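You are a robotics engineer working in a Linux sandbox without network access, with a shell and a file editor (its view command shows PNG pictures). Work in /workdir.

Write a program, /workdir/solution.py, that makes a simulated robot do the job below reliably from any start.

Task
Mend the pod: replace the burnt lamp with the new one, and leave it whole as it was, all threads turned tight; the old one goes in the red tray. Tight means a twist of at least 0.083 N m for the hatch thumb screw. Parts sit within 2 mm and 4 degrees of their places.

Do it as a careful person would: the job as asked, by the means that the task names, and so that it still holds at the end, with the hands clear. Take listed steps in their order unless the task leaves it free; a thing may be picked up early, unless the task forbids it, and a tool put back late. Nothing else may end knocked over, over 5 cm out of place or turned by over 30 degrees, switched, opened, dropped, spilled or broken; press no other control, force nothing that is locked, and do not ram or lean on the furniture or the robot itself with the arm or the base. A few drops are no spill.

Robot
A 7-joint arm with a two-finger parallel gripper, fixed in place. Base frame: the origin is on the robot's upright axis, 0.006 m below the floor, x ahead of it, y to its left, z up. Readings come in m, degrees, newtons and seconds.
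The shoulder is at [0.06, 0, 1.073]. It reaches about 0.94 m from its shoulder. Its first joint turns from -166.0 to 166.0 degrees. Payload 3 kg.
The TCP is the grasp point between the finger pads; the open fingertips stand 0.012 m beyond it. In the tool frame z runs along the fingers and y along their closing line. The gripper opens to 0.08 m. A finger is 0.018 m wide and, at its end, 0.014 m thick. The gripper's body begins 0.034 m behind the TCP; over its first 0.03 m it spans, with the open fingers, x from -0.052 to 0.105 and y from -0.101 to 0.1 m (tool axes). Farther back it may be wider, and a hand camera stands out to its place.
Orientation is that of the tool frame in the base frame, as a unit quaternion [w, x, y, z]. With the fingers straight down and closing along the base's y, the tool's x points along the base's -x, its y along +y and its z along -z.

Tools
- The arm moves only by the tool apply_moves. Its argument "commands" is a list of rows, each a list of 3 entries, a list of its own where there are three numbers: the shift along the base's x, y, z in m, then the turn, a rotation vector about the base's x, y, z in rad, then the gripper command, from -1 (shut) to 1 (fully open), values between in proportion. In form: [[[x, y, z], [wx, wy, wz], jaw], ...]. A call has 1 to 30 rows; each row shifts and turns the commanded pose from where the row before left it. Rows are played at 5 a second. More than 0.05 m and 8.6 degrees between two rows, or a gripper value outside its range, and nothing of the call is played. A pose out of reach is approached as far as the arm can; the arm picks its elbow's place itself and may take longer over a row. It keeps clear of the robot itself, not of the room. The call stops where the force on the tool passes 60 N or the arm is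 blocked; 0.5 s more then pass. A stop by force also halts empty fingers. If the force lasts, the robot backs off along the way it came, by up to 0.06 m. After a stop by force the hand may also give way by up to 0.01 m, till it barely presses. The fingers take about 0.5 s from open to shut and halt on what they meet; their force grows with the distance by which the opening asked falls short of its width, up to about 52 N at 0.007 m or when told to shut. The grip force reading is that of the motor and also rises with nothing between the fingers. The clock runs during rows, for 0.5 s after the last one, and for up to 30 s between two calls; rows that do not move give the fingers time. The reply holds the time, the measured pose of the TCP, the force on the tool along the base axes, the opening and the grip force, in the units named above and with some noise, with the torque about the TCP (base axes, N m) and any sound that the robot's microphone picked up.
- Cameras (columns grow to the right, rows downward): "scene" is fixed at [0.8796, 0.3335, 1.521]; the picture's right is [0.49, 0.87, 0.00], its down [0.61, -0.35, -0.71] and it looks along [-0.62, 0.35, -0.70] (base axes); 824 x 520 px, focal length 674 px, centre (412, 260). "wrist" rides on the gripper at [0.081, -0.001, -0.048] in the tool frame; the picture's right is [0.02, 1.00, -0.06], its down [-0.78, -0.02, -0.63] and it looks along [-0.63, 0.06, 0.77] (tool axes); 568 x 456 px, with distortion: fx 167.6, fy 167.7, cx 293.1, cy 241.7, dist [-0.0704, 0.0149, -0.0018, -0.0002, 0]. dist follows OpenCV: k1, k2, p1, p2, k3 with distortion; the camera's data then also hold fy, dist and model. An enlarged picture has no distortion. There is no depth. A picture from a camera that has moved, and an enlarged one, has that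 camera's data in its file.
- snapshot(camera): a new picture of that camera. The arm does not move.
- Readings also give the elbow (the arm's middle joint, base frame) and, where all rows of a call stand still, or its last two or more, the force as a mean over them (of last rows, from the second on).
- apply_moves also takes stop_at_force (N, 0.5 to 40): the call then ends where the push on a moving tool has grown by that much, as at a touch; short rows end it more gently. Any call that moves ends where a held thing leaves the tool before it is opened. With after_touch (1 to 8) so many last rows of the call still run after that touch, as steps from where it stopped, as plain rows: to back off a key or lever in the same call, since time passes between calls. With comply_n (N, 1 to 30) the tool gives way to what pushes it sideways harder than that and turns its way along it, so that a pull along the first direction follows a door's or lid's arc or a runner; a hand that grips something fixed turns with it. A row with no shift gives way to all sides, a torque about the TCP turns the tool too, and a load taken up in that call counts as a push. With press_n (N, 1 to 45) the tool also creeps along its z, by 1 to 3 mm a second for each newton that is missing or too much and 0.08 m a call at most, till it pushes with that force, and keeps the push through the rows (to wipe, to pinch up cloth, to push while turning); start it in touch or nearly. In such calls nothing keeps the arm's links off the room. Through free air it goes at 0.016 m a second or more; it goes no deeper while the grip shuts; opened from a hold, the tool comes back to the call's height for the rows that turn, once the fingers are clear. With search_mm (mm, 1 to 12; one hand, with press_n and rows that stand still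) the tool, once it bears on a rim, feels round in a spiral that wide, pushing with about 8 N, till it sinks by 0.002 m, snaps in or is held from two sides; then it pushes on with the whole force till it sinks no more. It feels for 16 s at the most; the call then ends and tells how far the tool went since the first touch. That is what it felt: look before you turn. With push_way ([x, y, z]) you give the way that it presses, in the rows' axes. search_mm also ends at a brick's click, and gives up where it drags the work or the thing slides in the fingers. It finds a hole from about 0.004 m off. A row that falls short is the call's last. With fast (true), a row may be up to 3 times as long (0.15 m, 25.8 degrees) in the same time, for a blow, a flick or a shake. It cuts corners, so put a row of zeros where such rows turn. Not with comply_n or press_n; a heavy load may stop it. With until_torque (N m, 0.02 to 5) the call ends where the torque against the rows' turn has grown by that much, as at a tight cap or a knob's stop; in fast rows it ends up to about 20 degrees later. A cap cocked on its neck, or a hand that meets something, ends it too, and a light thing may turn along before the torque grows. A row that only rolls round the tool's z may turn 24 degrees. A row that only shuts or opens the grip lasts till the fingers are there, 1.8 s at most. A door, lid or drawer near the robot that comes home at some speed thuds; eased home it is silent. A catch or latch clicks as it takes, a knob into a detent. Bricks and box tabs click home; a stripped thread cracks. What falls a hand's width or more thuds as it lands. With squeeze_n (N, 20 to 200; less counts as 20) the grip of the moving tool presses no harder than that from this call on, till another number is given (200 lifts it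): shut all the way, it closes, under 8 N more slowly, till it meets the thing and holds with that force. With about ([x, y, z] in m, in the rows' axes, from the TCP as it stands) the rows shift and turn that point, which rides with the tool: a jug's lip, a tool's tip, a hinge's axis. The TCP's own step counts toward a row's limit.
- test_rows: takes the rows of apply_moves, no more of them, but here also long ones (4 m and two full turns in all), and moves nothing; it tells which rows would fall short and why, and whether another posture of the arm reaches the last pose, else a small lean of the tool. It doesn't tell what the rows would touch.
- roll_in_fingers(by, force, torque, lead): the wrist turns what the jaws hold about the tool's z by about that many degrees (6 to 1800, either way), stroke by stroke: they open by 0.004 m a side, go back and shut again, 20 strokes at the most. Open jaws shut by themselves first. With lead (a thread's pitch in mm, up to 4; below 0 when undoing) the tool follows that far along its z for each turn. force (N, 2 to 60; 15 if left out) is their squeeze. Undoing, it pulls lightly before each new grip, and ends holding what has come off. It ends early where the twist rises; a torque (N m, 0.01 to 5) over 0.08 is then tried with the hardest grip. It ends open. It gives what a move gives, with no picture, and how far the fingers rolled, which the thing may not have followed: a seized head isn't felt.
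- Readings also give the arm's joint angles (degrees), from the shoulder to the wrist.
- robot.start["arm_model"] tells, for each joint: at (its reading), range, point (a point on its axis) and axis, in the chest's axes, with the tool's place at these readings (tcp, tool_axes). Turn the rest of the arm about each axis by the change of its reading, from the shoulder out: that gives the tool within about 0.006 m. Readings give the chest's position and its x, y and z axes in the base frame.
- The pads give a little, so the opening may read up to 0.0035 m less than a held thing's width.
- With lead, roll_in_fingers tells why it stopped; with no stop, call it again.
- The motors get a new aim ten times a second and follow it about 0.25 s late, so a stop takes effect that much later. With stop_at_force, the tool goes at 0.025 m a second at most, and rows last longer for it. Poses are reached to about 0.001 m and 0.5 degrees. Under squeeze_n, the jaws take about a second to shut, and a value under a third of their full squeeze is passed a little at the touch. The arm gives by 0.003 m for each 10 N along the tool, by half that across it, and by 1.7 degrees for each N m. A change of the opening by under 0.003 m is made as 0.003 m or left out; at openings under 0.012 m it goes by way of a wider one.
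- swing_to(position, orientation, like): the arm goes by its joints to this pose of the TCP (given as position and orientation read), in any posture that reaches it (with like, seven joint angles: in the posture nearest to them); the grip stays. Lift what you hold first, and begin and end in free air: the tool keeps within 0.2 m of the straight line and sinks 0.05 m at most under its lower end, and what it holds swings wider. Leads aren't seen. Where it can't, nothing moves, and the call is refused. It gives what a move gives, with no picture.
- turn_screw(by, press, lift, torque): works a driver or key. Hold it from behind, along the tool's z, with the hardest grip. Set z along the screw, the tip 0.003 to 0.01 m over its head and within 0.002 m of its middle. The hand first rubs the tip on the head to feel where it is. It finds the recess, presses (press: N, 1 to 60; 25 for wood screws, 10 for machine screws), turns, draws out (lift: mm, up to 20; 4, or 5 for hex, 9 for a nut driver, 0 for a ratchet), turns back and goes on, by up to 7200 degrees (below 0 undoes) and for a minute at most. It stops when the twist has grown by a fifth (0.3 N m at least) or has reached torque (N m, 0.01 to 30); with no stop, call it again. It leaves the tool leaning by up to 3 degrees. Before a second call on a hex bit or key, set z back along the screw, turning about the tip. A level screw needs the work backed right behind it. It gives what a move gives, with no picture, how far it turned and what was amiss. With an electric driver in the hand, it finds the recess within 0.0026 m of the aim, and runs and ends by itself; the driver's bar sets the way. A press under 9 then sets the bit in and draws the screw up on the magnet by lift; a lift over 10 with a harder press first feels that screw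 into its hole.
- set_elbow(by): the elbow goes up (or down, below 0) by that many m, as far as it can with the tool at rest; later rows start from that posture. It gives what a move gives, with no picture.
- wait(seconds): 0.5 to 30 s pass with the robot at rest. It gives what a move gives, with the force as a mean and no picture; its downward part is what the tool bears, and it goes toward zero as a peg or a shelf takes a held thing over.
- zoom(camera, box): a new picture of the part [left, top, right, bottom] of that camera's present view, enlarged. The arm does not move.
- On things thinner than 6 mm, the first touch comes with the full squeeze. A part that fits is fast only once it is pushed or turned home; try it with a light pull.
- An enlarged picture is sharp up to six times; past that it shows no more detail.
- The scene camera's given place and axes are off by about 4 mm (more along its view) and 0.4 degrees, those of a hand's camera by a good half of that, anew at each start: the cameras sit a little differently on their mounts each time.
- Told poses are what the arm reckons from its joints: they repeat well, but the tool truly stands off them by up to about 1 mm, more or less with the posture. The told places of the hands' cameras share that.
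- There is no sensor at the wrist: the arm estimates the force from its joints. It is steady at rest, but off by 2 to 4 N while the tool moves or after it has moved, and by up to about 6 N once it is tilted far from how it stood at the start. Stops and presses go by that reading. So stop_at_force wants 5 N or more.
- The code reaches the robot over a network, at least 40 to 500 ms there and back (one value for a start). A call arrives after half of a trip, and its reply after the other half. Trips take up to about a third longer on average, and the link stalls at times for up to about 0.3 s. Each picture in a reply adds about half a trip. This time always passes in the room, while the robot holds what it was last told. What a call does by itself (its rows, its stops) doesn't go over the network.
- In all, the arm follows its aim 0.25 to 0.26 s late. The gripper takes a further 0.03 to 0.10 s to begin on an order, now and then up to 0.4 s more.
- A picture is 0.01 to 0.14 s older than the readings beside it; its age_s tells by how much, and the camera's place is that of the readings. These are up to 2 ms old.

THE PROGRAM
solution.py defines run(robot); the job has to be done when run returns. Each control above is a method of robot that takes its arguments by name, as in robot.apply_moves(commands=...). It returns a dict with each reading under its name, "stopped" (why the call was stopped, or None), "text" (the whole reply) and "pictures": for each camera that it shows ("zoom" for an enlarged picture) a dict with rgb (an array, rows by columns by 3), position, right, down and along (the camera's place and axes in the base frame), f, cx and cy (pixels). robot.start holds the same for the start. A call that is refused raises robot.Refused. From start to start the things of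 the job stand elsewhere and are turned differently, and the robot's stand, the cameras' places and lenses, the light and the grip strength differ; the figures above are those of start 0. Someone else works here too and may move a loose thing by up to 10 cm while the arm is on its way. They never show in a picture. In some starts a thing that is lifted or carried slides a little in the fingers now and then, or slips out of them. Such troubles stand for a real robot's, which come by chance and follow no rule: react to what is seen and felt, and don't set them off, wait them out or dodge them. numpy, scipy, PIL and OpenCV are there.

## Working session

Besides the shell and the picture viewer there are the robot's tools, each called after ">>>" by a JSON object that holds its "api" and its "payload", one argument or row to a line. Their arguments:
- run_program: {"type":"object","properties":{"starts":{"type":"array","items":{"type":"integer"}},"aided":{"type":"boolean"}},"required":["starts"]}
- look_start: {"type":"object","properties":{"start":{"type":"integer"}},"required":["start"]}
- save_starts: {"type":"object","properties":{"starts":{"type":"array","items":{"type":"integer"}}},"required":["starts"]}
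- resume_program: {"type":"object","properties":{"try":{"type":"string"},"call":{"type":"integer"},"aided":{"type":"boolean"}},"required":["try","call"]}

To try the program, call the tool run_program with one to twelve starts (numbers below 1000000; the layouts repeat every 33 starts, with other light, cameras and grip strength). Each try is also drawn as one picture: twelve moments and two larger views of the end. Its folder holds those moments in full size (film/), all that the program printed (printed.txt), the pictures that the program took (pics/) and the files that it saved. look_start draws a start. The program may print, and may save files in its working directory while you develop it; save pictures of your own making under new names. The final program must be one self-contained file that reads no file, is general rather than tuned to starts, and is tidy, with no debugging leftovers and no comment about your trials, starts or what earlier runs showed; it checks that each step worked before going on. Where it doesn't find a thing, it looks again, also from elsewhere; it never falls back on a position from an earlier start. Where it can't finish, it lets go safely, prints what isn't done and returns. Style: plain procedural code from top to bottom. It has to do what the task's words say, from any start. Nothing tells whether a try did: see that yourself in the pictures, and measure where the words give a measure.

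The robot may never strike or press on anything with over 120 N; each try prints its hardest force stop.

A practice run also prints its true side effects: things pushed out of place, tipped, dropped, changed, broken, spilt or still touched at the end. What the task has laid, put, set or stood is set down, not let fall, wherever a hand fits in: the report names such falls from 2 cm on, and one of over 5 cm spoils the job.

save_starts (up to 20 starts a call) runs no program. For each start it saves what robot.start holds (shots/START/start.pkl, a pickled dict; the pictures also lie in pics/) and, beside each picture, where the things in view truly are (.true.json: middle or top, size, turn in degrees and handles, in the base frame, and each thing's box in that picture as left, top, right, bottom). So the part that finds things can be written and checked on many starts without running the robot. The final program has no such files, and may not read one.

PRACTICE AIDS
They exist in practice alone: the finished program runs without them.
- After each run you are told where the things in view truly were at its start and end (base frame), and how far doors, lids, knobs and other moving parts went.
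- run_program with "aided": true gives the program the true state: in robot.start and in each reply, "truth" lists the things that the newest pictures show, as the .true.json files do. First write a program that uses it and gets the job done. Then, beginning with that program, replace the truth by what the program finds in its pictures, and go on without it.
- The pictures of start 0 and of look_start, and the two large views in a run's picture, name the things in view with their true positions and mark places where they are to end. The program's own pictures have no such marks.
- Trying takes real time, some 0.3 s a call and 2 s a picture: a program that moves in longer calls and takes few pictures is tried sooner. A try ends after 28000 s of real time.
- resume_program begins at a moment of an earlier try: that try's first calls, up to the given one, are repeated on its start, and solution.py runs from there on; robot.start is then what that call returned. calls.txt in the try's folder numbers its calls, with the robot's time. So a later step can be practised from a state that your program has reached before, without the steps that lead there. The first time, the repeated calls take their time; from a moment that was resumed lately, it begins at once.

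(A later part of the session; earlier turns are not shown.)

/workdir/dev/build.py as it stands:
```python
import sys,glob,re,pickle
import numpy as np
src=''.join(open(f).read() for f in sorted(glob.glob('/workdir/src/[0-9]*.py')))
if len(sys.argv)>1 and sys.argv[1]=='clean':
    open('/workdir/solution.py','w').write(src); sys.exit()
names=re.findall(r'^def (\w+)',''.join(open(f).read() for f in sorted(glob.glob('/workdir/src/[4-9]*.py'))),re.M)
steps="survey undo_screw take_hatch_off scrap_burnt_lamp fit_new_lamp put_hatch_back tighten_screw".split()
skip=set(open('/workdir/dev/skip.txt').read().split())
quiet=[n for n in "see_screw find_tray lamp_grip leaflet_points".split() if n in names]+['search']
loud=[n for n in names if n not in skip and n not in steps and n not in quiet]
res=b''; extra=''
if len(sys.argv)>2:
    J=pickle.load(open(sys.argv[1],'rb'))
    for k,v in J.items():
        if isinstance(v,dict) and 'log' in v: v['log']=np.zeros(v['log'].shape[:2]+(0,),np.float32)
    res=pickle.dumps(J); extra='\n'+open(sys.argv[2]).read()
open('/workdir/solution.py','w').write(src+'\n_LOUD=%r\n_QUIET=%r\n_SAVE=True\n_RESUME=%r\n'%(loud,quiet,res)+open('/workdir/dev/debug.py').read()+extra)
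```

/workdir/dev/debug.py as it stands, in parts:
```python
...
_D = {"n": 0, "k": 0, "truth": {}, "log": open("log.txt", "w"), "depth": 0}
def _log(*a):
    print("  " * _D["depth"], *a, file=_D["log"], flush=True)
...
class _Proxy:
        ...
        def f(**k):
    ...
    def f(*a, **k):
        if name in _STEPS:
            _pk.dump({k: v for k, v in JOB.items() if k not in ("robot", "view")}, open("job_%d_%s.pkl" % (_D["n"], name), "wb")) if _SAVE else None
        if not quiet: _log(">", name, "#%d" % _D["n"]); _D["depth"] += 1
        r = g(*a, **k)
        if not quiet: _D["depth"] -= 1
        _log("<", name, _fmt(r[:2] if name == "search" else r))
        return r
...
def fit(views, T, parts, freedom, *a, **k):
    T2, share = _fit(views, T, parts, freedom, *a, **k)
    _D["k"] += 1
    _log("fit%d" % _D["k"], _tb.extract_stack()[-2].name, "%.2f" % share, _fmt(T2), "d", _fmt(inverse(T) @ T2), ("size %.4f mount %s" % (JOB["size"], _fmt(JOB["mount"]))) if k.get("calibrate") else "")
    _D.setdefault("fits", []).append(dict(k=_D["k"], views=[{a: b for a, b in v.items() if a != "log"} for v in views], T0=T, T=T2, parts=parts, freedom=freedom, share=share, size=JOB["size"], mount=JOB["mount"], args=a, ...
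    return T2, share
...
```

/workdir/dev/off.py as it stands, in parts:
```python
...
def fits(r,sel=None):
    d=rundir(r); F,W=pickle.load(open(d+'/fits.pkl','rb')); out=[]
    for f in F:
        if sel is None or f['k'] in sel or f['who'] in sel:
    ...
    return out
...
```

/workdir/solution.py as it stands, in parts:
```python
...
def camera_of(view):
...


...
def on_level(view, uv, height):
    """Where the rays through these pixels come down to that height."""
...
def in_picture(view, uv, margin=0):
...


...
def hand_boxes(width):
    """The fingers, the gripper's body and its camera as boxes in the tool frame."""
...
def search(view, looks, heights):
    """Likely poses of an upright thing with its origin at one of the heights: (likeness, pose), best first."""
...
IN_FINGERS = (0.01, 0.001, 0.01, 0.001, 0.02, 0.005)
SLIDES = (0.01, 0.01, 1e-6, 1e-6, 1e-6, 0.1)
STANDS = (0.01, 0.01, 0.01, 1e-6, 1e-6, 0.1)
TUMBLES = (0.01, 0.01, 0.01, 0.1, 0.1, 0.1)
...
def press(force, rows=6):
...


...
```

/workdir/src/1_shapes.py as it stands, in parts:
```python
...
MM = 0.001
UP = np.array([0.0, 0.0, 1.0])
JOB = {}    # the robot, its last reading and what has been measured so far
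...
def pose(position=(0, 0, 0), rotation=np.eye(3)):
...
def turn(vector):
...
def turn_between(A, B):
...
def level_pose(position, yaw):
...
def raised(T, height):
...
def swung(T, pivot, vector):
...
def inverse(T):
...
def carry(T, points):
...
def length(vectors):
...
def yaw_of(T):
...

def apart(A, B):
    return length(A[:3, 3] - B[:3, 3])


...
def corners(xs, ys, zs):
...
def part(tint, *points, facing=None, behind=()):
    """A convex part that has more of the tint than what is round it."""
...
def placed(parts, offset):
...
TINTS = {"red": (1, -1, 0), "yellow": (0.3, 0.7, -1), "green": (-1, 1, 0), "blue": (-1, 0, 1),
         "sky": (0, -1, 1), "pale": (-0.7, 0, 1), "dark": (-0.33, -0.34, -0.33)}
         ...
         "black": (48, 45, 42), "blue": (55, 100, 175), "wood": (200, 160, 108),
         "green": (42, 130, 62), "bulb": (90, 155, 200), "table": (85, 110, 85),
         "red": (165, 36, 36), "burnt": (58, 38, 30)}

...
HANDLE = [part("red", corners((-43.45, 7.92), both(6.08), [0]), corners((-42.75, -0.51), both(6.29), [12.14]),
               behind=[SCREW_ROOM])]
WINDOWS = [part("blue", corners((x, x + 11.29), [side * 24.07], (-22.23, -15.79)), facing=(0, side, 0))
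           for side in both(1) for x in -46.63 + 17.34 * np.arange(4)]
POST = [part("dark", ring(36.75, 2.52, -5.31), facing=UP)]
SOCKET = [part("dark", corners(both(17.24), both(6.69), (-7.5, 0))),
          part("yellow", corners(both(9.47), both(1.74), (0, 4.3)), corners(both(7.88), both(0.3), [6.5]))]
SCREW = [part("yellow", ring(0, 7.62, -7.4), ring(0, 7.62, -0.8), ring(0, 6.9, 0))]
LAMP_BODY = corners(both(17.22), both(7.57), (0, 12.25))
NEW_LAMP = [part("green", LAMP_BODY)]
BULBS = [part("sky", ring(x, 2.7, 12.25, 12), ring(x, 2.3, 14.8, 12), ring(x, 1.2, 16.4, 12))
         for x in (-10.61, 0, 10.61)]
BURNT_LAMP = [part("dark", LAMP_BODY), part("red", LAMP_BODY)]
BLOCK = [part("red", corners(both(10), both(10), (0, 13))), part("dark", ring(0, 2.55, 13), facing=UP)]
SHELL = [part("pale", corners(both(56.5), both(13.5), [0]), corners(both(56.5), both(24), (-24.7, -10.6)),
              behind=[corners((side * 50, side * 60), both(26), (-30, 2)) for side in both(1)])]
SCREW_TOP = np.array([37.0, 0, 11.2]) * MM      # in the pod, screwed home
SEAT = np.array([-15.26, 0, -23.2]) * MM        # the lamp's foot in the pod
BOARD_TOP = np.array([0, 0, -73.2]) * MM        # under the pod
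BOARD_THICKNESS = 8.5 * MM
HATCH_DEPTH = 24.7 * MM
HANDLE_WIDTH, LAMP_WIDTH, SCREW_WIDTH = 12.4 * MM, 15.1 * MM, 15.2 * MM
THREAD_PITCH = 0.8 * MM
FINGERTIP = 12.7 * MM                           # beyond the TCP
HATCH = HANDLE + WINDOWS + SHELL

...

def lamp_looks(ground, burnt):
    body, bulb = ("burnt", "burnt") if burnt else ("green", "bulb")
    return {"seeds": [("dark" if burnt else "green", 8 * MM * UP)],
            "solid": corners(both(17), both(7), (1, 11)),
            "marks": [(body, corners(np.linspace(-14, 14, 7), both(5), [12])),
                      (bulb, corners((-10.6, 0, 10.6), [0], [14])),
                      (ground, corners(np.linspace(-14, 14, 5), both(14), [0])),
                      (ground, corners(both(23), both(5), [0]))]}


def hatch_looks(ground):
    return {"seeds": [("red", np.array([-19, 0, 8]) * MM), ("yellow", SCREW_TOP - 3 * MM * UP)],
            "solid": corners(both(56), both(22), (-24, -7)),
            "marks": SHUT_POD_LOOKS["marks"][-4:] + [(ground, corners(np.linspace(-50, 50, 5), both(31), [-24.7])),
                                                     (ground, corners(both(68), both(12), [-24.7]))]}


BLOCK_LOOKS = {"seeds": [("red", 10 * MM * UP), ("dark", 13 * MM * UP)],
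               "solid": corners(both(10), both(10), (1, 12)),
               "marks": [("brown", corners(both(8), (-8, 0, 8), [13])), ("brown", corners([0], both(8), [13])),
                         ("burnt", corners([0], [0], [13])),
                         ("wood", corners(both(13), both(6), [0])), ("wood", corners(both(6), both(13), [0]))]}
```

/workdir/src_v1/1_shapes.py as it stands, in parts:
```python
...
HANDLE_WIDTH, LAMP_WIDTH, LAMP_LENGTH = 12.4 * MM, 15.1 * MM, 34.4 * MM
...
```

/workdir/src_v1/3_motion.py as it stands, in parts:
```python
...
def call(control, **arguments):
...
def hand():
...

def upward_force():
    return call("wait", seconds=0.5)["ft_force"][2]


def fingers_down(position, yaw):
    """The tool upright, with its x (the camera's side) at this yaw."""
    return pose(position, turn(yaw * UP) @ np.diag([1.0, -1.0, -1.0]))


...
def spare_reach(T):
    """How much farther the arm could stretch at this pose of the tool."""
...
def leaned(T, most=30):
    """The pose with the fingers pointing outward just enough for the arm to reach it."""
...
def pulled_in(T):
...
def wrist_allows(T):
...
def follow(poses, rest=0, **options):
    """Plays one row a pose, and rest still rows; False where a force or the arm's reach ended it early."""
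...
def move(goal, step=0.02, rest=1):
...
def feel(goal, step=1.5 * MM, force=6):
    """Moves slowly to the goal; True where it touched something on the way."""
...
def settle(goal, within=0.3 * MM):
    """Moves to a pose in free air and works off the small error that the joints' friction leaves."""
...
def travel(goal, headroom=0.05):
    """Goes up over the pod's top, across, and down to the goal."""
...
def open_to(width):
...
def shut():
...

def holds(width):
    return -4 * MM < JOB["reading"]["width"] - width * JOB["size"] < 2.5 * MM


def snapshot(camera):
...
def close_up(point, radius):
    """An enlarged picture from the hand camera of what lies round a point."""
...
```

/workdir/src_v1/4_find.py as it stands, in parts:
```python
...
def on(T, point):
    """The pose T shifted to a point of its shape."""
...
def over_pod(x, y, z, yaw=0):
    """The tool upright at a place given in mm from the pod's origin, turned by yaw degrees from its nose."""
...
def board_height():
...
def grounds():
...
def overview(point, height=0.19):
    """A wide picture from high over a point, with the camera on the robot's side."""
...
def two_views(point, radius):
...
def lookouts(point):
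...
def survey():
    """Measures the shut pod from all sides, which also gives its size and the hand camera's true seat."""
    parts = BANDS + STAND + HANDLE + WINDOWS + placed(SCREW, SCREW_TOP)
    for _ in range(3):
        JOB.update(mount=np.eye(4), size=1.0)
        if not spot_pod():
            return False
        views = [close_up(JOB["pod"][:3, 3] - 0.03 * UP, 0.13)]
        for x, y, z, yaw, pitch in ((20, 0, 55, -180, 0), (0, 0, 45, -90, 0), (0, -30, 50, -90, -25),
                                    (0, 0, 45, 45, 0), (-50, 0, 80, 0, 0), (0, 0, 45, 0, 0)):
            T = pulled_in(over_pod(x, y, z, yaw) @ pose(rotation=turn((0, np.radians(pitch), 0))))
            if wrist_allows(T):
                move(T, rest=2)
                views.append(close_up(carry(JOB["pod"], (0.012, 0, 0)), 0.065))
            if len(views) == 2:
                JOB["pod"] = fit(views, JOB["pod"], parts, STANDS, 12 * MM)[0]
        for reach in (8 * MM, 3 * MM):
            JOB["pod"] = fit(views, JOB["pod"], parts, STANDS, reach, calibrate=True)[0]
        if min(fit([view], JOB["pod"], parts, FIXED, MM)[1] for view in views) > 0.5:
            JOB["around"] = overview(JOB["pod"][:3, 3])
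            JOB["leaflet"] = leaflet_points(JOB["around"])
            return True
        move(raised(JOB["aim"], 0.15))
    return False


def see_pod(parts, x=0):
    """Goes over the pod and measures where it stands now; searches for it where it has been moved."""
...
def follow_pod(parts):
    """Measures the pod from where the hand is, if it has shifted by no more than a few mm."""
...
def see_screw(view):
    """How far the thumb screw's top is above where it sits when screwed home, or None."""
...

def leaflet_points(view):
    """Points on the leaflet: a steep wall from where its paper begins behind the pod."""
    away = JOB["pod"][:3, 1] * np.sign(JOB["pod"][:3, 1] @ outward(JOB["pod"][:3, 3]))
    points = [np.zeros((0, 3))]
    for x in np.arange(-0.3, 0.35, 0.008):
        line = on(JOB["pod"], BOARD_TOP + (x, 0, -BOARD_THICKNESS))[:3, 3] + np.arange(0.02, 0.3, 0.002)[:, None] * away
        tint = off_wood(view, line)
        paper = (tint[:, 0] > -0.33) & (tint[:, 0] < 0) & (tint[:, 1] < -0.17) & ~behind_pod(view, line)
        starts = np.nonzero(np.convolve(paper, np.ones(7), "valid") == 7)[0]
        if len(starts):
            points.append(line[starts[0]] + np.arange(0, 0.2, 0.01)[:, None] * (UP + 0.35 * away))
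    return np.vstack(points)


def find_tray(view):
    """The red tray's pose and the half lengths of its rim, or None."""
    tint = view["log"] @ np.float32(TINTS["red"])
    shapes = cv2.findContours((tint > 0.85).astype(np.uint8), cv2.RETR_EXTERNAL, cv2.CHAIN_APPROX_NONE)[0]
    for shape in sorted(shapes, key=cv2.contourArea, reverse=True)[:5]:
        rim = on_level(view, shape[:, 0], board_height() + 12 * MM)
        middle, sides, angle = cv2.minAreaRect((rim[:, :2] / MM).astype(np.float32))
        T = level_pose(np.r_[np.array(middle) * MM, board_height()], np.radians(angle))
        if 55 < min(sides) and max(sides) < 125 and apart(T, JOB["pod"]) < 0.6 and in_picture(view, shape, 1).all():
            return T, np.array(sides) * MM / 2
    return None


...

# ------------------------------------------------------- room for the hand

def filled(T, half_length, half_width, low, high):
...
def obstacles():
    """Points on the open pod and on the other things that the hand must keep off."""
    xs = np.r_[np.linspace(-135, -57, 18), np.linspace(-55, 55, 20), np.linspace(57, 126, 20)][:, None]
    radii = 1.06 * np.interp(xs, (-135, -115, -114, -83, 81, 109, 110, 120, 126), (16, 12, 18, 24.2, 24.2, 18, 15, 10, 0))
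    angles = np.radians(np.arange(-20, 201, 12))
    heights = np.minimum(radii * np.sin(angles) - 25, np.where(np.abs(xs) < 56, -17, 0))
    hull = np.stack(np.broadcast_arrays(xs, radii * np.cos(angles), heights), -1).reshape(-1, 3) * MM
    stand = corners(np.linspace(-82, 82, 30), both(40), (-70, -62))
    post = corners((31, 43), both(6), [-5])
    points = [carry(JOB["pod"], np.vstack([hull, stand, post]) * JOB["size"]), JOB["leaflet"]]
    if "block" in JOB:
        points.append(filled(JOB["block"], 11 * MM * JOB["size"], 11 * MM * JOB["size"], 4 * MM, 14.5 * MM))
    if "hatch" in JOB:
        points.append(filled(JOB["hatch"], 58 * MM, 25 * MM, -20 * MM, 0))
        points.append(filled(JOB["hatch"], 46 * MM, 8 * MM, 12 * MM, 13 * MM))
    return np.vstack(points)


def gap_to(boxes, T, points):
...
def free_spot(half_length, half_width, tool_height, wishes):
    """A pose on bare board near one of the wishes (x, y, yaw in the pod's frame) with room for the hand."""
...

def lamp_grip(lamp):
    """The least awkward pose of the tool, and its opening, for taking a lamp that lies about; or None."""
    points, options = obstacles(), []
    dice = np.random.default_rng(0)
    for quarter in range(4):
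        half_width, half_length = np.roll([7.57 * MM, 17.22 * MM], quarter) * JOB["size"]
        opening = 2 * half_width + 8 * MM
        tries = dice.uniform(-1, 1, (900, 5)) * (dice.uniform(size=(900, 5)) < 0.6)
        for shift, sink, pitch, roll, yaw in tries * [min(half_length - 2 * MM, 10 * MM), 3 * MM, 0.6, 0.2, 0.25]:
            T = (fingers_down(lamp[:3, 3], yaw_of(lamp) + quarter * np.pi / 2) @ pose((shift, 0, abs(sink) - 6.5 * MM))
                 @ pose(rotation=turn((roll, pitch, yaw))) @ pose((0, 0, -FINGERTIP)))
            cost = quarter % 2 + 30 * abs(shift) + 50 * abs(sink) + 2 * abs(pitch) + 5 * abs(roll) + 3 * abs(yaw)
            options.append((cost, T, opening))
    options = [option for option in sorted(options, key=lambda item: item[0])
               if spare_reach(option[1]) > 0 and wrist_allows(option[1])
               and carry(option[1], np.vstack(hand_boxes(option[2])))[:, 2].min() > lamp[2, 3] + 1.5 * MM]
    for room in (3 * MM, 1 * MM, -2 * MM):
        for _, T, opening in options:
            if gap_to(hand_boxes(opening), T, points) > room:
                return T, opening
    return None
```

View /workdir/pics/c.png

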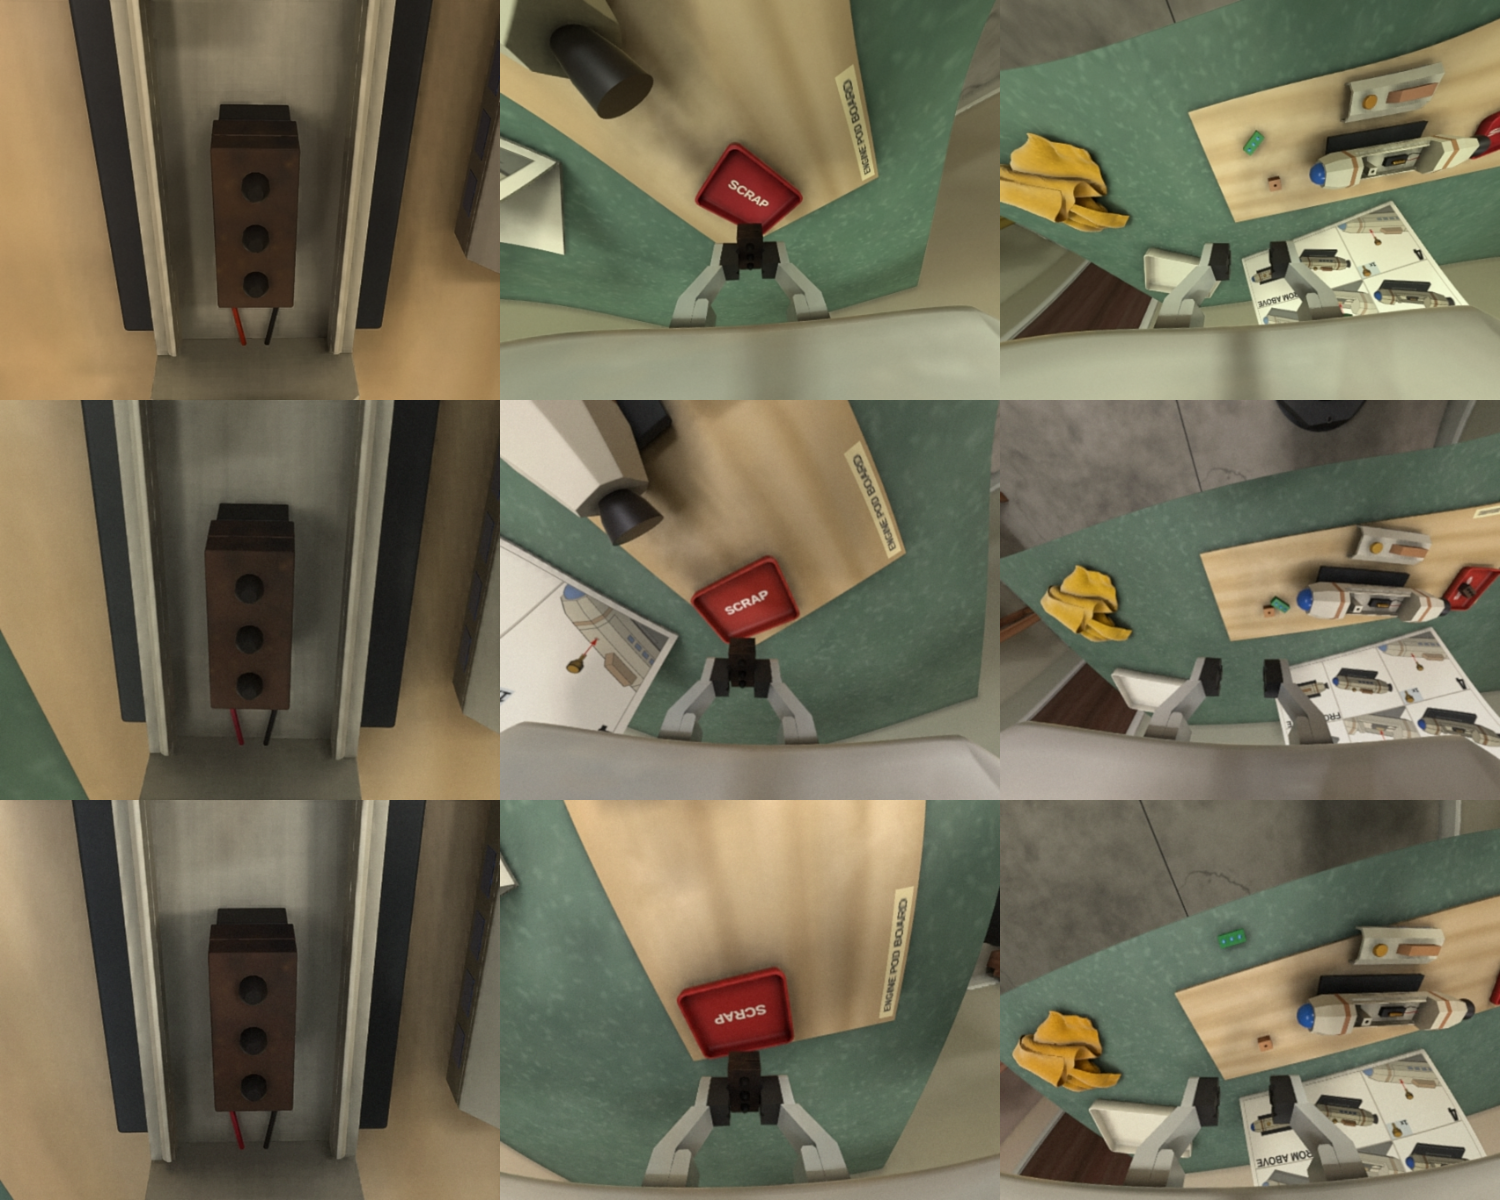

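```bash
cd /workdir && python - <<'E'
p='/workdir/src/1_shapes.py'; s=open(p).read()
a=s.index('def lamp_looks'); b=s.index('def hatch_looks')
s=s[:a]+s[b:]
s=s.replace('''         "green": (42, 130, 62), "bulb": (90, 155, 200), "table": (85, 110, 85),
         "red": (165, 36, 36), "burnt": (58, 38, 30)}''','''         "table": (85, 110, 85), "hole": (58, 38, 30)}''').replace('("burnt", corners([0], [0], [13]))','("hole", corners([0], [0], [13]))')
s=s.replace('HATCH = HANDLE + WINDOWS + SHELL','HATCH = HANDLE + WINDOWS + SHELL + placed(SCREW, SCREW_TOP)')
s=s.replace('''NEW_LAMP = [part("green", LAMP_BODY)]
''','').replace('''BURNT_LAMP = ''','''NEW_LAMP = [part("green", LAMP_BODY)] + BULBS
BURNT_LAMP = ''')
open(p,'w').write(s)

p='/workdir/src/3_motion.py'; s=open(p).read()
a=s.index('def upward_force'); b=s.index('def fingers_down')
s=s[:a]+s[b:]
s=s.replace('''def holds(width):''','''def press(force):
    follow([JOB["aim"]] * 6, press_n=force)


def holds(width):''')
open(p,'w').write(s)

p='/workdir/src/4_find.py'; s=open(p).read()
s=s.replace('''            JOB["around"] = overview(JOB["pod"][:3, 3])
            JOB["leaflet"] = leaflet_points(JOB["around"])
''','''            JOB["leaflet"] = leaflet_points(overview(JOB["pod"][:3, 3]))
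''')
a=s.index('def find_tray'); b=s.index('# ------------------------------------------------------- room for')
s=s[:a]+'''def patches(view, mask, near, lengths, widths):
    """The mask's patches of that size (mm) on the level of a point, nearest first: (pose, half sides)."""
    found = []
    for shape in cv2.findContours(mask.astype(np.uint8), cv2.RETR_EXTERNAL, cv2.CHAIN_APPROX_NONE)[0]:
        if len(shape) > 12 and in_picture(view, shape, 1).all():
            middle, sides, angle = cv2.minAreaRect(np.float32(on_level(view, shape[:, 0], near[2])[:, :2] / MM))
            if lengths[0] < max(sides) < lengths[1] and widths[0] < min(sides) < widths[1]:
                T = level_pose(np.r_[np.array(middle) * MM, near[2]], np.radians(angle + 90 * (sides[1] > sides[0])))
                found.append((T, np.sort(sides)[::-1] * MM / 2))
    return sorted(found, key=lambda item: length(item[0][:3, 3] - near))


def see_tray(view):
    """Notes the pose of the red tray's rim and its half sides, where the picture shows them."""
    near = np.r_[JOB["pod"][:2, 3], board_height() + 12 * MM]
    for T, half_sides in patches(view, view["log"] @ np.float32(TINTS["red"]) > 0.85, near, (70, 125), (55, 105)):
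        if apart(T, JOB["pod"]) < 0.6:
            JOB["tray"], JOB["tray sides"] = T, half_sides
            return True
    return False


def find_tray():
    near = JOB["tray"][:3, 3] if "tray" in JOB else JOB["pod"][:3, 3]
    return any(see_tray(overview(lookout)) for lookout in lookouts(near))


def lamp_patches(view, near, burnt):
    red, green, blue = np.moveaxis(view["log"], -1, 0)
    mask = (np.abs(red - green - 0.33) < 0.2) & (green < np.log(70)) if burnt else 2 * green - red - blue > 0.8
    return [T for T, _ in patches(view, mask, near, (22, 60), (8, 36))]


def measure_lamp(views, near, burnt):
    """The pose of a lamp that two pictures show, however it lies, and the share of its outline that fits."""
    found = [lamp_patches(view, near, burnt) for view in views]
    if not all(found):
        return None, 0.0
    eyes = [camera_of(view)[:3, 3] for view in views]
    ways = [each[0][:3, 3] - eye for each, eye in zip(found, eyes)]
    along = np.linalg.lstsq(np.c_[ways[0], -ways[1]], eyes[1] - eyes[0], rcond=None)[0][0]
    middle = level_pose(eyes[0] + along * ways[0], yaw_of(found[0][0]))
    parts = BURNT_LAMP if burnt else NEW_LAMP
    upright = fit(views, on(middle, -LAMP_MIDDLE), parts, STANDS)
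    tumbled = max((fit(views, on(middle @ pose(rotation=turn((angle, 0, 0))), -LAMP_MIDDLE), parts, TUMBLES)
                   for angle in np.radians(np.arange(0, 360, 45))), key=lambda result: result[1])
    return upright if upright[1] > tumbled[1] - 0.12 else tumbled


def see_block(views):
    T = search(views[-1], BLOCK_LOOKS, [board_height()])[0][1]
    T, share = max((fit(views, T @ level_pose((0, 0, 0), yaw), BLOCK, SLIDES) for yaw in np.radians([0, 30, 60])),
                   key=lambda result: result[1])
    if share > 0.45:
        JOB["block"] = T


def in_bay(point):
    return (np.abs(carry(inverse(JOB["pod"]), point)) < np.array([58, 24, 35]) * MM * JOB["size"]).all()


def find_lamp(near, burnt):
    """The pose of a lamp that lies loose somewhere, or None."""
    for lookout in lookouts(near):
        view = overview(lookout, 0.13)
        places = [T[:3, 3] for T in lamp_patches(view, on(JOB["pod"], SEAT + LAMP_MIDDLE)[:3, 3], burnt)
                  if in_bay(T[:3, 3])]
        places += [T[:3, 3] for T in lamp_patches(view, np.r_[near[:2], board_height() + 5 * MM], burnt)
                   if spare_reach(leaned(fingers_down(T[:3, 3], 0))) >= 0 and not behind_leaflet(view, T[:3, 3])]
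        for place in places[:2]:
            views = two_views(place, 0.055)
            T, share = measure_lamp(views, place, burnt)
            if share > (0.4 if burnt else 0.55):
                see_block(views)
                return T
    return None


def measure_hatch(guesses):
    views = two_views(guesses[0][:3, 3] - 8 * MM * UP, 0.075)
    upright, tumbled = (max((fit(views, T, HATCH, freedom, 6 * MM) for T in guesses), key=lambda result: result[1])
                        for freedom in (STANDS, TUMBLES))
    T, share = upright if upright[1] > tumbled[1] - 0.08 else tumbled
    return T if share > 0.5 else None


def find_hatch(guess):
    """The pose of the hatch, which was last near that one, on the pod or beside it; or None."""
    on_pod = [raised(JOB["pod"], height) for height in (0, 0.008, 0.016)]
    T = measure_hatch(on_pod if length(guess[:2, 3] - JOB["pod"][:2, 3]) < 0.025 else [guess])
    for lookout in lookouts(guess[:3, 3]):
        if T is None:
            view = overview(lookout)
            found = [search(view, hatch_looks(name), [height + HATCH_DEPTH * JOB["size"]])[0] for name, height in grounds()]
            T = measure_hatch([max(found, key=lambda item: item[0])[1]])
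    return T


'''+s[b:]
s=s.replace('''def leaflet_points(view):''','''def behind_leaflet(view, point):
    way = camera_of(view)[:3, 3] - point
    return (length(np.cross(JOB["leaflet"] - point, way / length(way))) < 8 * MM).any()


def leaflet_points(view):''')
s=s.replace('filled(JOB["block"], 11 * MM * JOB["size"], 11 * MM * JOB["size"], 4 * MM, 14.5 * MM)','filled(JOB["block"], 10 * MM * JOB["size"], 10 * MM * JOB["size"], 4 * MM, 13.5 * MM)')
s=s.replace('''    if "hatch" in JOB:''','''    if "tray" in JOB:
        points.append(filled(JOB["tray"], *JOB["tray sides"], 2 * MM, 3 * MM))
    if "hatch" in JOB:''')
open(p,'w').write(s)
p='/workdir/src/1_shapes.py'; s=open(p).read()
s=s.replace('''BOARD_TOP = ''','''LAMP_MIDDLE = np.array([0, 0, 6.1]) * MM
BOARD_TOP = ''')
s=s.replace('''def apart(A, B):''','''def tilt_of(T):
    return np.degrees(np.arccos(np.clip(T[2, 2], -1, 1)))


def apart(A, B):''')
open(p,'w').write(s)
E
cat > src/5_steps.py <<'E'


# ------------------------------------------------------- taking and leaving

def grip(T, opening, width):
    """Goes in along the fingers to the pose and shuts them; True where they then hold a thing of that width."""
    open_to(opening)
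    settle(T @ pose((0, 0, -0.015)))
    if not feel(T) or apart(hand(), T) < 2.5 * MM or not feel(T, force=8):
        shut()
        if holds(width):
            return True
        open_to(opening)
    move(T @ pose((0, 0, -0.03)), 0.01)
    return False


def let_go():
    open_to(max(0.026, JOB["reading"]["width"] + 0.01))
    move(JOB["aim"] @ pose((0, 0, -0.025)), 0.01)


def in_hand(held, parts, width, radius):
    """Measures a held thing whose pose in the tool frame is about that; gives it anew, or None."""
    if held is None or not holds(width):
        return None
    view = close_up((hand() @ held)[:3, 3], radius)
    T, share = fit([view], hand() @ held, parts, IN_FINGERS)
    if share < 0.65:
        guesses = [hand() @ pose(shift, turn((0, pitch, 0))) @ held
                   for shift in corners((-6, 0, 6), [0], (0, 4)) for pitch in (-0.15, 0, 0.15)]
        T, share = max((fit([view], T, parts, IN_FINGERS) for T in guesses), key=lambda result: result[1])
    return inverse(hand()) @ T if share > 0.45 else None


def set_down(goal):
    """Lowers what is held till it rests, at about the goal or under it, and lets go."""
    move(raised(goal, 0.012), 0.01)
    for _ in range(3):
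        if not feel(raised(goal, -0.012), 1 * MM, 6) or hand()[2, 3] < goal[2, 3] + 3 * MM:
            break
    move(raised(JOB["aim"], 0.5 * MM))
    let_go()


# ---------------------------------------------------------- the thumb screw

def reach_screw(yaw=0):
    """Looks at the screw and puts the open fingers round its head; gives its height over home, or None."""
    open_to(0.028)
    height = see_screw(JOB["view"]) if see_pod(HANDLE) else None
    if height is None:
        return None
    T = leaned(fingers_down(on(JOB["pod"], SCREW_TOP)[:3, 3] + (height + 3 * MM) * UP,
                            yaw_of(JOB["pod"]) + np.radians(yaw)))
    settle(raised(T, 0.016))
    return None if feel(T, 2 * MM) and feel(T, force=8) else height


def roll(by, **options):
    """Runs the screw in or out between the fingers; gives why that stopped early."""
    reading = call("roll_in_fingers", by=float(by), lead=float(np.sign(by) * THREAD_PITCH / MM), **options)
    JOB["aim"] = hand()
    JOB["jaw"] = -1.0 if reading["width"] < 0.018 else reading["width"] / 0.04 - 1
    return reading["stopped"] or ""


def twist(way, force):
    """Gives the screw a quarter turn in or out with the hardest grip, pressing the pod down; True where it held fast.

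    It holds fast where the wrist feels it twice, or where it drags the pod round on the board.
    """
    shut()
    press(force)
    before, stops, fast = JOB["pod"], 0, False
    for _ in range(6):
        if fast or not holds(SCREW_WIDTH):
            break
        arc = [JOB["aim"] @ pose(rotation=turn(way * np.radians(2.5 * k) * UP)) for k in range(1, 7)]
        stops += not follow(arc, press_n=force, until_torque=0.25)
        follow_pod(HANDLE)
        fast = stops == 2 or -way * turn_between(before, JOB["pod"])[2] > np.radians(3)
    press(1)
    let_go()
    return fast


def undo_screw():
    for force in (8, 18, 30):
        if reach_screw(-45) is not None and not twist(-1, force):
            break
    for _ in range(9):
        if reach_screw() is not None and "come off" in roll(-1800, force=30):
            height = see_screw(close_up(hand()[:3, 3] - 8 * MM * UP, 0.02))
            feel(raised(JOB["aim"], -4 * MM if height is None else 6.2 * MM - height), 0.7 * MM, 5)
            let_go()
            return True
    return False


def tighten_screw():
    """Runs the screw home, then twists it till it holds fast."""
    snug = False
    for _ in range(14):
        height = reach_screw(45 if snug else 0)
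        if height is None:
            continue
        if not snug:
            snug = "torque" in roll(min(1800, 360 * (max(height, 0) / THREAD_PITCH + 1)), force=20, torque=0.1)
        elif twist(1, 8):
            return height < 0.8 * MM
        else:
            snug = height < 0.5 * MM
    return False


# ---------------------------------------------------------------- the hatch

def lift_hatch(hatch):
    """Takes the hatch by its handle and lifts it clear; gives its pose in the tool frame, or None."""
    travel(pulled_in(fingers_down(np.r_[hatch[:2, 3], max(hatch[2, 3], JOB["pod"][2, 3]) + 0.04], yaw_of(hatch))))
    hatch, share = fit([close_up(hatch[:3, 3], 0.075)], hatch, HATCH, SLIDES)
    T = leaned(on(hatch, (-8 * MM, 0, 14.4 * MM)) @ fingers_down((0, 0, 0), 0))
    if share < 0.45 or not grip(T, 0.026, HANDLE_WIDTH):
        return None
    held = inverse(hand()) @ hatch
    if move(raised(JOB["aim"], 0.012), 1.5 * MM):
        move(raised(JOB["aim"], 0.02), 4 * MM)
    held = in_hand(held, HATCH, HANDLE_WIDTH, 0.075)
    if held is None:
        set_down(T) if holds(HANDLE_WIDTH) else let_go()
    return held


def take_hatch_off():
    """Stands the hatch, with the loose screw in its hole, on the board beside the pod."""
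    hatch = JOB["pod"]
    for _ in range(5):
        spot = free_spot(59, 25, 39 * MM, [(5, -76, 0), (5, 76, 0)])
        hatch = find_hatch(hatch) if see_pod([]) else None
        if spot is None or hatch is None:
            return False
        held = lift_hatch(hatch)
        if held is None:
            continue
        place = on(spot, HATCH_DEPTH * UP)
        travel(raised(place, 0.02) @ inverse(held), 0.055)
        hatch = hand() @ held
        if holds(HANDLE_WIDTH):
            now = in_hand(held, HATCH, HANDLE_WIDTH, 0.075)
            set_down(place @ inverse(held if now is None else now))
            hatch = place
        else:
            let_go()
        hatch = find_hatch(hatch)
        if hatch is None:
            return False
        if hatch[2, 3] < JOB["pod"][2, 3] - 0.03:
            JOB["hatch"] = hatch
            return True
    return False


def lower_hatch(held):
    """Tucks the hatch into the bay, nose end first; True where it came down to its seat."""
    nose = np.array([56.5 * MM, 0, -HATCH_DEPTH]) * JOB["size"]
    way = [leaned(JOB["pod"] @ pose((x * MM, 0, z * MM * JOB["size"]))
                  @ swung(np.eye(4), nose, (0, np.radians(pitch), 0)) @ inverse(held))
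           for x, z, pitch in ((-2, 24, 3.5), (-2, 12.5, 3.5), (1.6, 12.5, 3.5), (1.2, 10, 0), (0.6, 8, 0), (0.6, -3, 0))]
    settle(way[0])
    for T in way[1:]:
        if feel(T, 0.8 * MM, 8):
            break
    return holds(HANDLE_WIDTH) and (hand() @ held)[2, 3] < JOB["pod"][2, 3] + 1.5 * MM


def put_hatch_back():
    hatch = JOB.pop("hatch")
    for _ in range(7):
        hatch = find_hatch(hatch) if see_pod([]) else None
        if hatch is None:
            return False
        if apart(hatch, JOB["pod"]) < 1.8 * MM and length(turn_between(hatch, JOB["pod"])) < np.radians(2):
            return True
        held = lift_hatch(hatch)
        if held is None:
            continue
        for _ in range(3):
            travel(leaned(raised(JOB["pod"], 0.035) @ inverse(held)))
            hatch = hand() @ held
            if not holds(HANDLE_WIDTH) or not (follow_pod([]) or see_pod([])):
                break
            now = in_hand(held, HATCH, HANDLE_WIDTH, 0.075)
            held = held if now is None else now
            if lower_hatch(held):
                break
        let_go()
    return False


# ---------------------------------------------------------------- the lamps

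def pry_lamp_out():
    """Levers the burnt lamp off its blade, as a straight pull would lift the pod; gives its pose in the tool frame."""
    if not see_pod(POST, -30):
        return None
    seat = on(JOB["pod"], SEAT)
    lamp, share = fit([close_up(seat[:3, 3], 0.04)], seat, BURNT_LAMP, SLIDES)
    if share < 0.5 or not grip(leaned(fingers_down(lamp[:3, 3] + 19 * MM * UP, yaw_of(seat))), 0.026, LAMP_WIDTH):
        return None
    held = inverse(hand()) @ lamp
    JOB["heard"] = ""
    heel, start = on(lamp, (-16 * MM, 0, 0))[:3, 3], JOB["aim"]
    for degrees in range(2, 27, 2):
        if "pop" not in JOB["heard"] and holds(LAMP_WIDTH):
            follow([swung(start, heel, -np.radians(degrees - k) * seat[:3, 1]) for k in (1, 0)])
    if move(raised(JOB["aim"], 0.008), 2 * MM):
        move(raised(start, 0.03), 5 * MM)
    if not holds(LAMP_WIDTH):
        let_go()
        return None
    return held


def pick_lamp(lamp, parts):
    """Takes up a loose lamp; gives its pose in the tool frame, or None."""
    plan = lamp_grip(lamp)
    if plan is None:
        return None
    T, width = plan
    travel(T @ pose((0, 0, -0.035)))
    now, share = fit([close_up(lamp[:3, 3], 0.04)], lamp, parts, SLIDES)
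    T = now @ inverse(lamp) @ T
    if share < 0.4 or not grip(T, width * JOB["size"] + 8 * MM, width):
        return None
    if (T[:3, 0] + 0.1 * T[:3, 1]) @ now[:3, 0] < 0:
        now = now @ level_pose((0, 0, 0), np.pi)
    held = inverse(hand()) @ now
    move(T @ pose((0, 0, -0.025)), 6 * MM)
    if not holds(width):
        let_go()
        return None
    return held


def in_tray(lamp):
    return (np.abs((inverse(JOB["tray"]) @ on(lamp, LAMP_MIDDLE))[:3, 3]) < np.r_[JOB["tray sides"] - 8 * MM, 8 * MM]).all()


def lay_in_tray(held):
    points = obstacles()
    points = points[length(points - JOB["tray"][:3, 3]) > 0.06]
    options = [leaned(fingers_down(JOB["tray"][:3, 3] + 11 * MM * UP, yaw)) for yaw in np.radians(np.arange(0, 360, 10))]
    goal = max((T for T in options if wrist_allows(T)), key=lambda T: min(0.02, gap_to(hand_boxes(0.03), T, points))
               - 0.002 * length(turn_between(T, JOB["aim"])))
    travel(raised(goal, 0.07))
    if JOB["reading"]["width"] < 4 * MM:
        let_go()
    elif see_tray(snapshot("wrist")) or find_tray():
        goal[:2, 3] = JOB["tray"][:2, 3]
        travel(leaned(raised(goal, 0.03)), 0)
        set_down(leaned(goal))


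def scrap_burnt_lamp():
    if not find_tray():
        return False
    held = pry_lamp_out()
    for _ in range(6):
        if held is not None:
            lay_in_tray(held)
        lamp = find_lamp(hand()[:3, 3], True)
        if lamp is None:
            return False
        see_tray(snapshot("wrist"))
        if in_tray(lamp):
            return True
        held = pry_lamp_out() if apart(lamp, on(JOB["pod"], SEAT)) < 2.5 * MM else pick_lamp(lamp, BURNT_LAMP)
    return False


def move_lamp_aside(held, spot):
    """Sets a lamp down upright on a free spot, where it can be taken square across its width."""
    goal = spot @ inverse(held)
    goal = swung(goal, spot[:3, 3], (yaw_of(spot) - yaw_of(goal)) * UP)
    set_down(goal) if travel(raised(goal, 0.03)) else let_go()


def push_home():
    JOB["heard"] = ""
    for force in (10, 20, 30, 38, 45):
        if "snap" not in JOB["heard"]:
            press(force)
    press(1)


def plug_lamp_in(held):
    held = pose(held[:3, 3] * [1, 0, 1]) @ fingers_down((0, 0, 0), 0)
    if travel(pulled_in(over_pod(-35, 0, 60))) and see_pod(POST + placed(SOCKET, SEAT), -35):
        seat = on(JOB["pod"], SEAT)
        for height in (0.016, 0.009):
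            now = in_hand(held, NEW_LAMP, LAMP_WIDTH, 0.03)
            held = held if now is None else now
            if holds(LAMP_WIDTH):
                settle(leaned(raised(seat, height) @ inverse(held)))
        if holds(LAMP_WIDTH):
            feel(leaned(seat @ inverse(held)), 1 * MM)
        if holds(LAMP_WIDTH):
            push_home()
    let_go()


def fit_new_lamp():
    near = carry(JOB["pod"], (0.2, -0.05, 0))
    for _ in range(10):
        lamp = find_lamp(near, False)
        if lamp is None:
            return False
        near = lamp[:3, 3]
        if in_bay(near) and see_pod(POST, -30) and apart(lamp, on(JOB["pod"], SEAT)) < 1.5 * MM and tilt_of(lamp) < 3:
            return True
        plan = lamp_grip(lamp)
        if plan is None:
            return False
        square = plan[1] == LAMP_WIDTH and (inverse(plan[0]) @ lamp)[2, 2] < -np.cos(np.radians(4))
        spot = None if square else free_spot(25, 25, 19 * MM, [(x, -105, -90 * (abs(x) < 150)) for x in (-180, -130, 130, 180)])
        held = pick_lamp(lamp, NEW_LAMP)
        if held is not None:
            plug_lamp_in(held) if spot is None else move_lamp_aside(held, spot)
            near = hand()[:3, 3]
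    return False


# ------------------------------------------------------------------ the job

def run(robot):
    JOB.clear()
    JOB.update(robot=robot, reading=robot.start, heard="", jaw=1.0, size=1.0, mount=np.eye(4))
    JOB["shoulder"] = np.add(robot.start["chest position"], robot.start["arm_model"]["point"][1])
    JOB["aim"] = hand()
    JOB["lens"] = snapshot("wrist")
    steps = [("find the pod", survey),
             ("undo the thumb screw", undo_screw),
             ("take the hatch off", take_hatch_off),
             ("put the burnt lamp in the red tray", scrap_burnt_lamp),
             ("fit the new lamp", fit_new_lamp),
             ("put the hatch back", put_hatch_back),
             ("tighten the thumb screw", tighten_screw)]
    for number, (_, step) in enumerate(steps):
        if not step():
            print("Not done:", "; ".join(name for name, _ in steps[number:]))
            break
    move(pulled_in(raised(JOB["aim"], 0.1)))
E
python - <<'E'
p='/workdir/src/4_find.py'; s=open(p).read()
a=s.index('def lamp_grip')
s=s[:a]+'''def lamp_grip(lamp):
    """The least awkward pose of the tool for taking a lamp that lies about, and the width it meets; or None."""
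    points, options = obstacles(), []
    foot = np.r_[on(lamp, LAMP_MIDDLE)[:2, 3], carry(lamp, LAMP_BODY * JOB["size"])[:, 2].min()]
    dice = np.random.default_rng(0)
    for quarter in range(4):
        width, along = np.roll([LAMP_WIDTH, LAMP_LENGTH], quarter)
        tries = dice.uniform(-1, 1, (900, 5)) * (dice.uniform(size=(900, 5)) < 0.6)
        for shift, sink, pitch, roll, yaw in tries * [min(along / 2 - 2 * MM, 10 * MM), 3 * MM, 0.6, 0.2, 0.25]:
            T = (fingers_down(foot, yaw_of(lamp) + quarter * np.pi / 2) @ pose((shift, 0, abs(sink) - 6.5 * MM))
                 @ pose(rotation=turn((roll, pitch, yaw))) @ pose((0, 0, -FINGERTIP)))
            cost = quarter % 2 + 30 * abs(shift) + 50 * abs(sink) + 2 * abs(pitch) + 5 * abs(roll) + 3 * abs(yaw)
            options.append((cost, T, width, hand_boxes(width * JOB["size"] + 8 * MM)))
    options = [(T, width, boxes) for _, T, width, boxes in sorted(options, key=lambda item: item[0])
               if spare_reach(T) > 0 and wrist_allows(T) and carry(T, np.vstack(boxes))[:, 2].min() > foot[2] + 1.5 * MM]
    for room in (3 * MM, 1 * MM, -2 * MM):
        for T, width, boxes in options:
            if gap_to(boxes, T, points) > room:
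                return T, width
    return None
'''
open(p,'w').write(s)
p='/workdir/src/1_shapes.py'; s=open(p).read()
s=s.replace('HANDLE_WIDTH, LAMP_WIDTH, SCREW_WIDTH = 12.4 * MM, 15.1 * MM, 15.2 * MM','HANDLE_WIDTH, SCREW_WIDTH = 12.4 * MM, 15.2 * MM\nLAMP_WIDTH, LAMP_LENGTH = 15.1 * MM, 34.4 * MM')
open(p,'w').write(s)
E
echo "on over_pod board_height grounds lookouts chroma off_wood behind_pod filled obstacles gap_to run press roll overview two_views patches in_bay behind_leaflet lamp_patches let_go follow_pod" > dev/skip.txt
sed -i 's/"see_screw find_tray lamp_grip leaflet_points"/"see_screw see_tray lamp_grip leaflet_points in_tray"/' dev/build.py
python - <<'E'
p='/workdir/dev/debug.py'; s=open(p).read()
s=s.replace('''    _D["k"] += 1
    _log("fit%d" % _D["k"], _tb.extract_stack()[-2].name,''','''    _D["k"] += 1
    who = [f.name for f in _tb.extract_stack()[:-1] if not f.name.startswith("<")][-1]
    _log("fit%d" % _D["k"], who,''').replace('who=_tb.extract_stack()[-2].name','who=who')
open(p,'w').write(s)
E
python dev/build.py && python -m pyflakes solution.py 2>/dev/null | head; python -c "import ast;ast.parse(open('/workdir/solution.py').read())"
```

```text
(no output)
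```

>>> {"api": "run_program", "payload": {
  "starts": [0,1,15,3],
  "aided": true
}}

```text
start 0: the program ran to its end; ended at 791 s after 301 calls; force stops 0; side effects: none; picture: runs/022_start0/film.png
truly, at the start (base frame, m): pod hatch middle [0.322, 0.677, 0.82], turned -4.0 degrees; new lamp middle [0.517, 0.602, 0.76], turned 35.0 degrees; hatch thumb screw middle [0.359, 0.674, 0.827], turned 3.0 degrees; red tray top [0.088, 0.696, 0.758], turned -167.0 degrees
truly, at the end (base frame, m): pod hatch middle [0.324, 0.676, 0.82], turned -5.0 degrees; hatch thumb screw middle [0.361, 0.673, 0.826], turned -18.0 degrees; burnt lamp middle [0.09, 0.698, 0.764], turned -40.0 degrees; red tray top [0.09, 0.699, 0.758], turned -167.0 degrees; engine pod middle [0.32, 0.677, 0.79], turned -5.0 degrees; engine pod board middle [0.31, 0.666, 0.757], turned -3.0 degrees; engine pod leaflet middle [0.415, 0.958, 0.878], turned 13.0 degrees; red tray middle [0.09, 0.699, 0.762], turned -167.0 degrees
calls 301 sim 791 cpu 17

start 1: the program ran to its end; ended at 1022 s after 352 calls; force stops 0; side effects: none; picture: runs/022_start1/film.png
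truly, at the start (base frame, m): pod hatch middle [0.224, 0.686, 0.818], turned -12.0 degrees; new lamp middle [0.372, 0.694, 0.755], turned 135.0 degrees; hatch thumb screw middle [0.262, 0.678, 0.824], turned -12.0 degrees; red tray top [-0.01, 0.717, 0.753], turned -101.0 degrees; red tray middle [-0.01, 0.717, 0.757], turned -101.0 degrees
truly, at the end (base frame, m): pod hatch middle [0.225, 0.686, 0.818], turned -13.0 degrees; hatch thumb screw middle [0.262, 0.677, 0.824], turned 77.0 degrees; burnt lamp middle [-0.011, 0.719, 0.759], turned -39.0 degrees; red tray top [-0.011, 0.718, 0.753], turned -101.0 degrees; engine pod middle [0.22, 0.687, 0.787], turned -13.0 degrees; engine pod board middle [0.212, 0.672, 0.751], turned 2.0 degrees; engine pod leaflet middle [0.185, 0.967, 0.873], turned 13.0 degrees; red tray middle [-0.011, 0.718, 0.757], turned -101.0 degrees
calls 352 sim 1022 cpu 36

start 15: the program ran to its end; ended at 989 s after 382 calls; force stops 0; side effects: none; picture: runs/022_start15/film.png
truly, at the start (base frame, m): pod hatch middle [0.765, 0.363, 0.812], turned -55.0 degrees; new lamp middle [0.888, 0.12, 0.751], turned -10.0 degrees; hatch thumb screw middle [0.786, 0.332, 0.818], turned -55.0 degrees; red tray top [0.622, 0.537, 0.749], turned -14.0 degrees
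truly, at the end (base frame, m): pod hatch middle [0.765, 0.363, 0.812], turned -56.0 degrees; hatch thumb screw middle [0.786, 0.331, 0.818], turned 29.0 degrees; burnt lamp middle [0.623, 0.537, 0.755], turned -90.0 degrees; red tray top [0.623, 0.537, 0.749], turned -14.0 degrees; engine pod middle [0.763, 0.366, 0.781], turned -56.0 degrees; engine pod board middle [0.753, 0.364, 0.747], turned -42.0 degrees; red tray middle [0.623, 0.537, 0.752], turned -14.0 degrees; engine pod leaflet middle [1.045, 0.525, 0.868], turned -60.0 degrees
calls 382 sim 989 cpu 20

start 3: the program ran to its end; ended at 819 s after 328 calls; force stops 0; side effects: none; picture: runs/022_start3/film.png
truly, at the start (base frame, m): pod hatch middle [0.593, 0.46, 0.816], turned -63.0 degrees; new lamp middle [0.751, 0.298, 0.756], turned -153.0 degrees; hatch thumb screw middle [0.61, 0.427, 0.823], turned -80.0 degrees; red tray top [0.412, 0.661, 0.754], turned 135.0 degrees; engine pod middle [0.591, 0.464, 0.786], turned -63.0 degrees; engine pod board middle [0.561, 0.445, 0.753], turned -46.0 degrees; red tray middle [0.412, 0.661, 0.758], turned 135.0 degrees
truly, at the end (base frame, m): pod hatch middle [0.591, 0.458, 0.816], turned -64.0 degrees; hatch thumb screw middle [0.607, 0.425, 0.823], turned 82.0 degrees; burnt lamp middle [0.414, 0.663, 0.76], turned -60.0 degrees; red tray top [0.414, 0.663, 0.754], turned 135.0 degrees; engine pod middle [0.589, 0.463, 0.786], turned -64.0 degrees; engine pod board middle [0.562, 0.447, 0.753], turned -46.0 degrees; engine pod leaflet middle [0.729, 0.706, 0.873], turned -66.0 degrees; red tray middle [0.414, 0.663, 0.758], turned 135.0 degrees
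calls 328 sim 819 cpu 19
```

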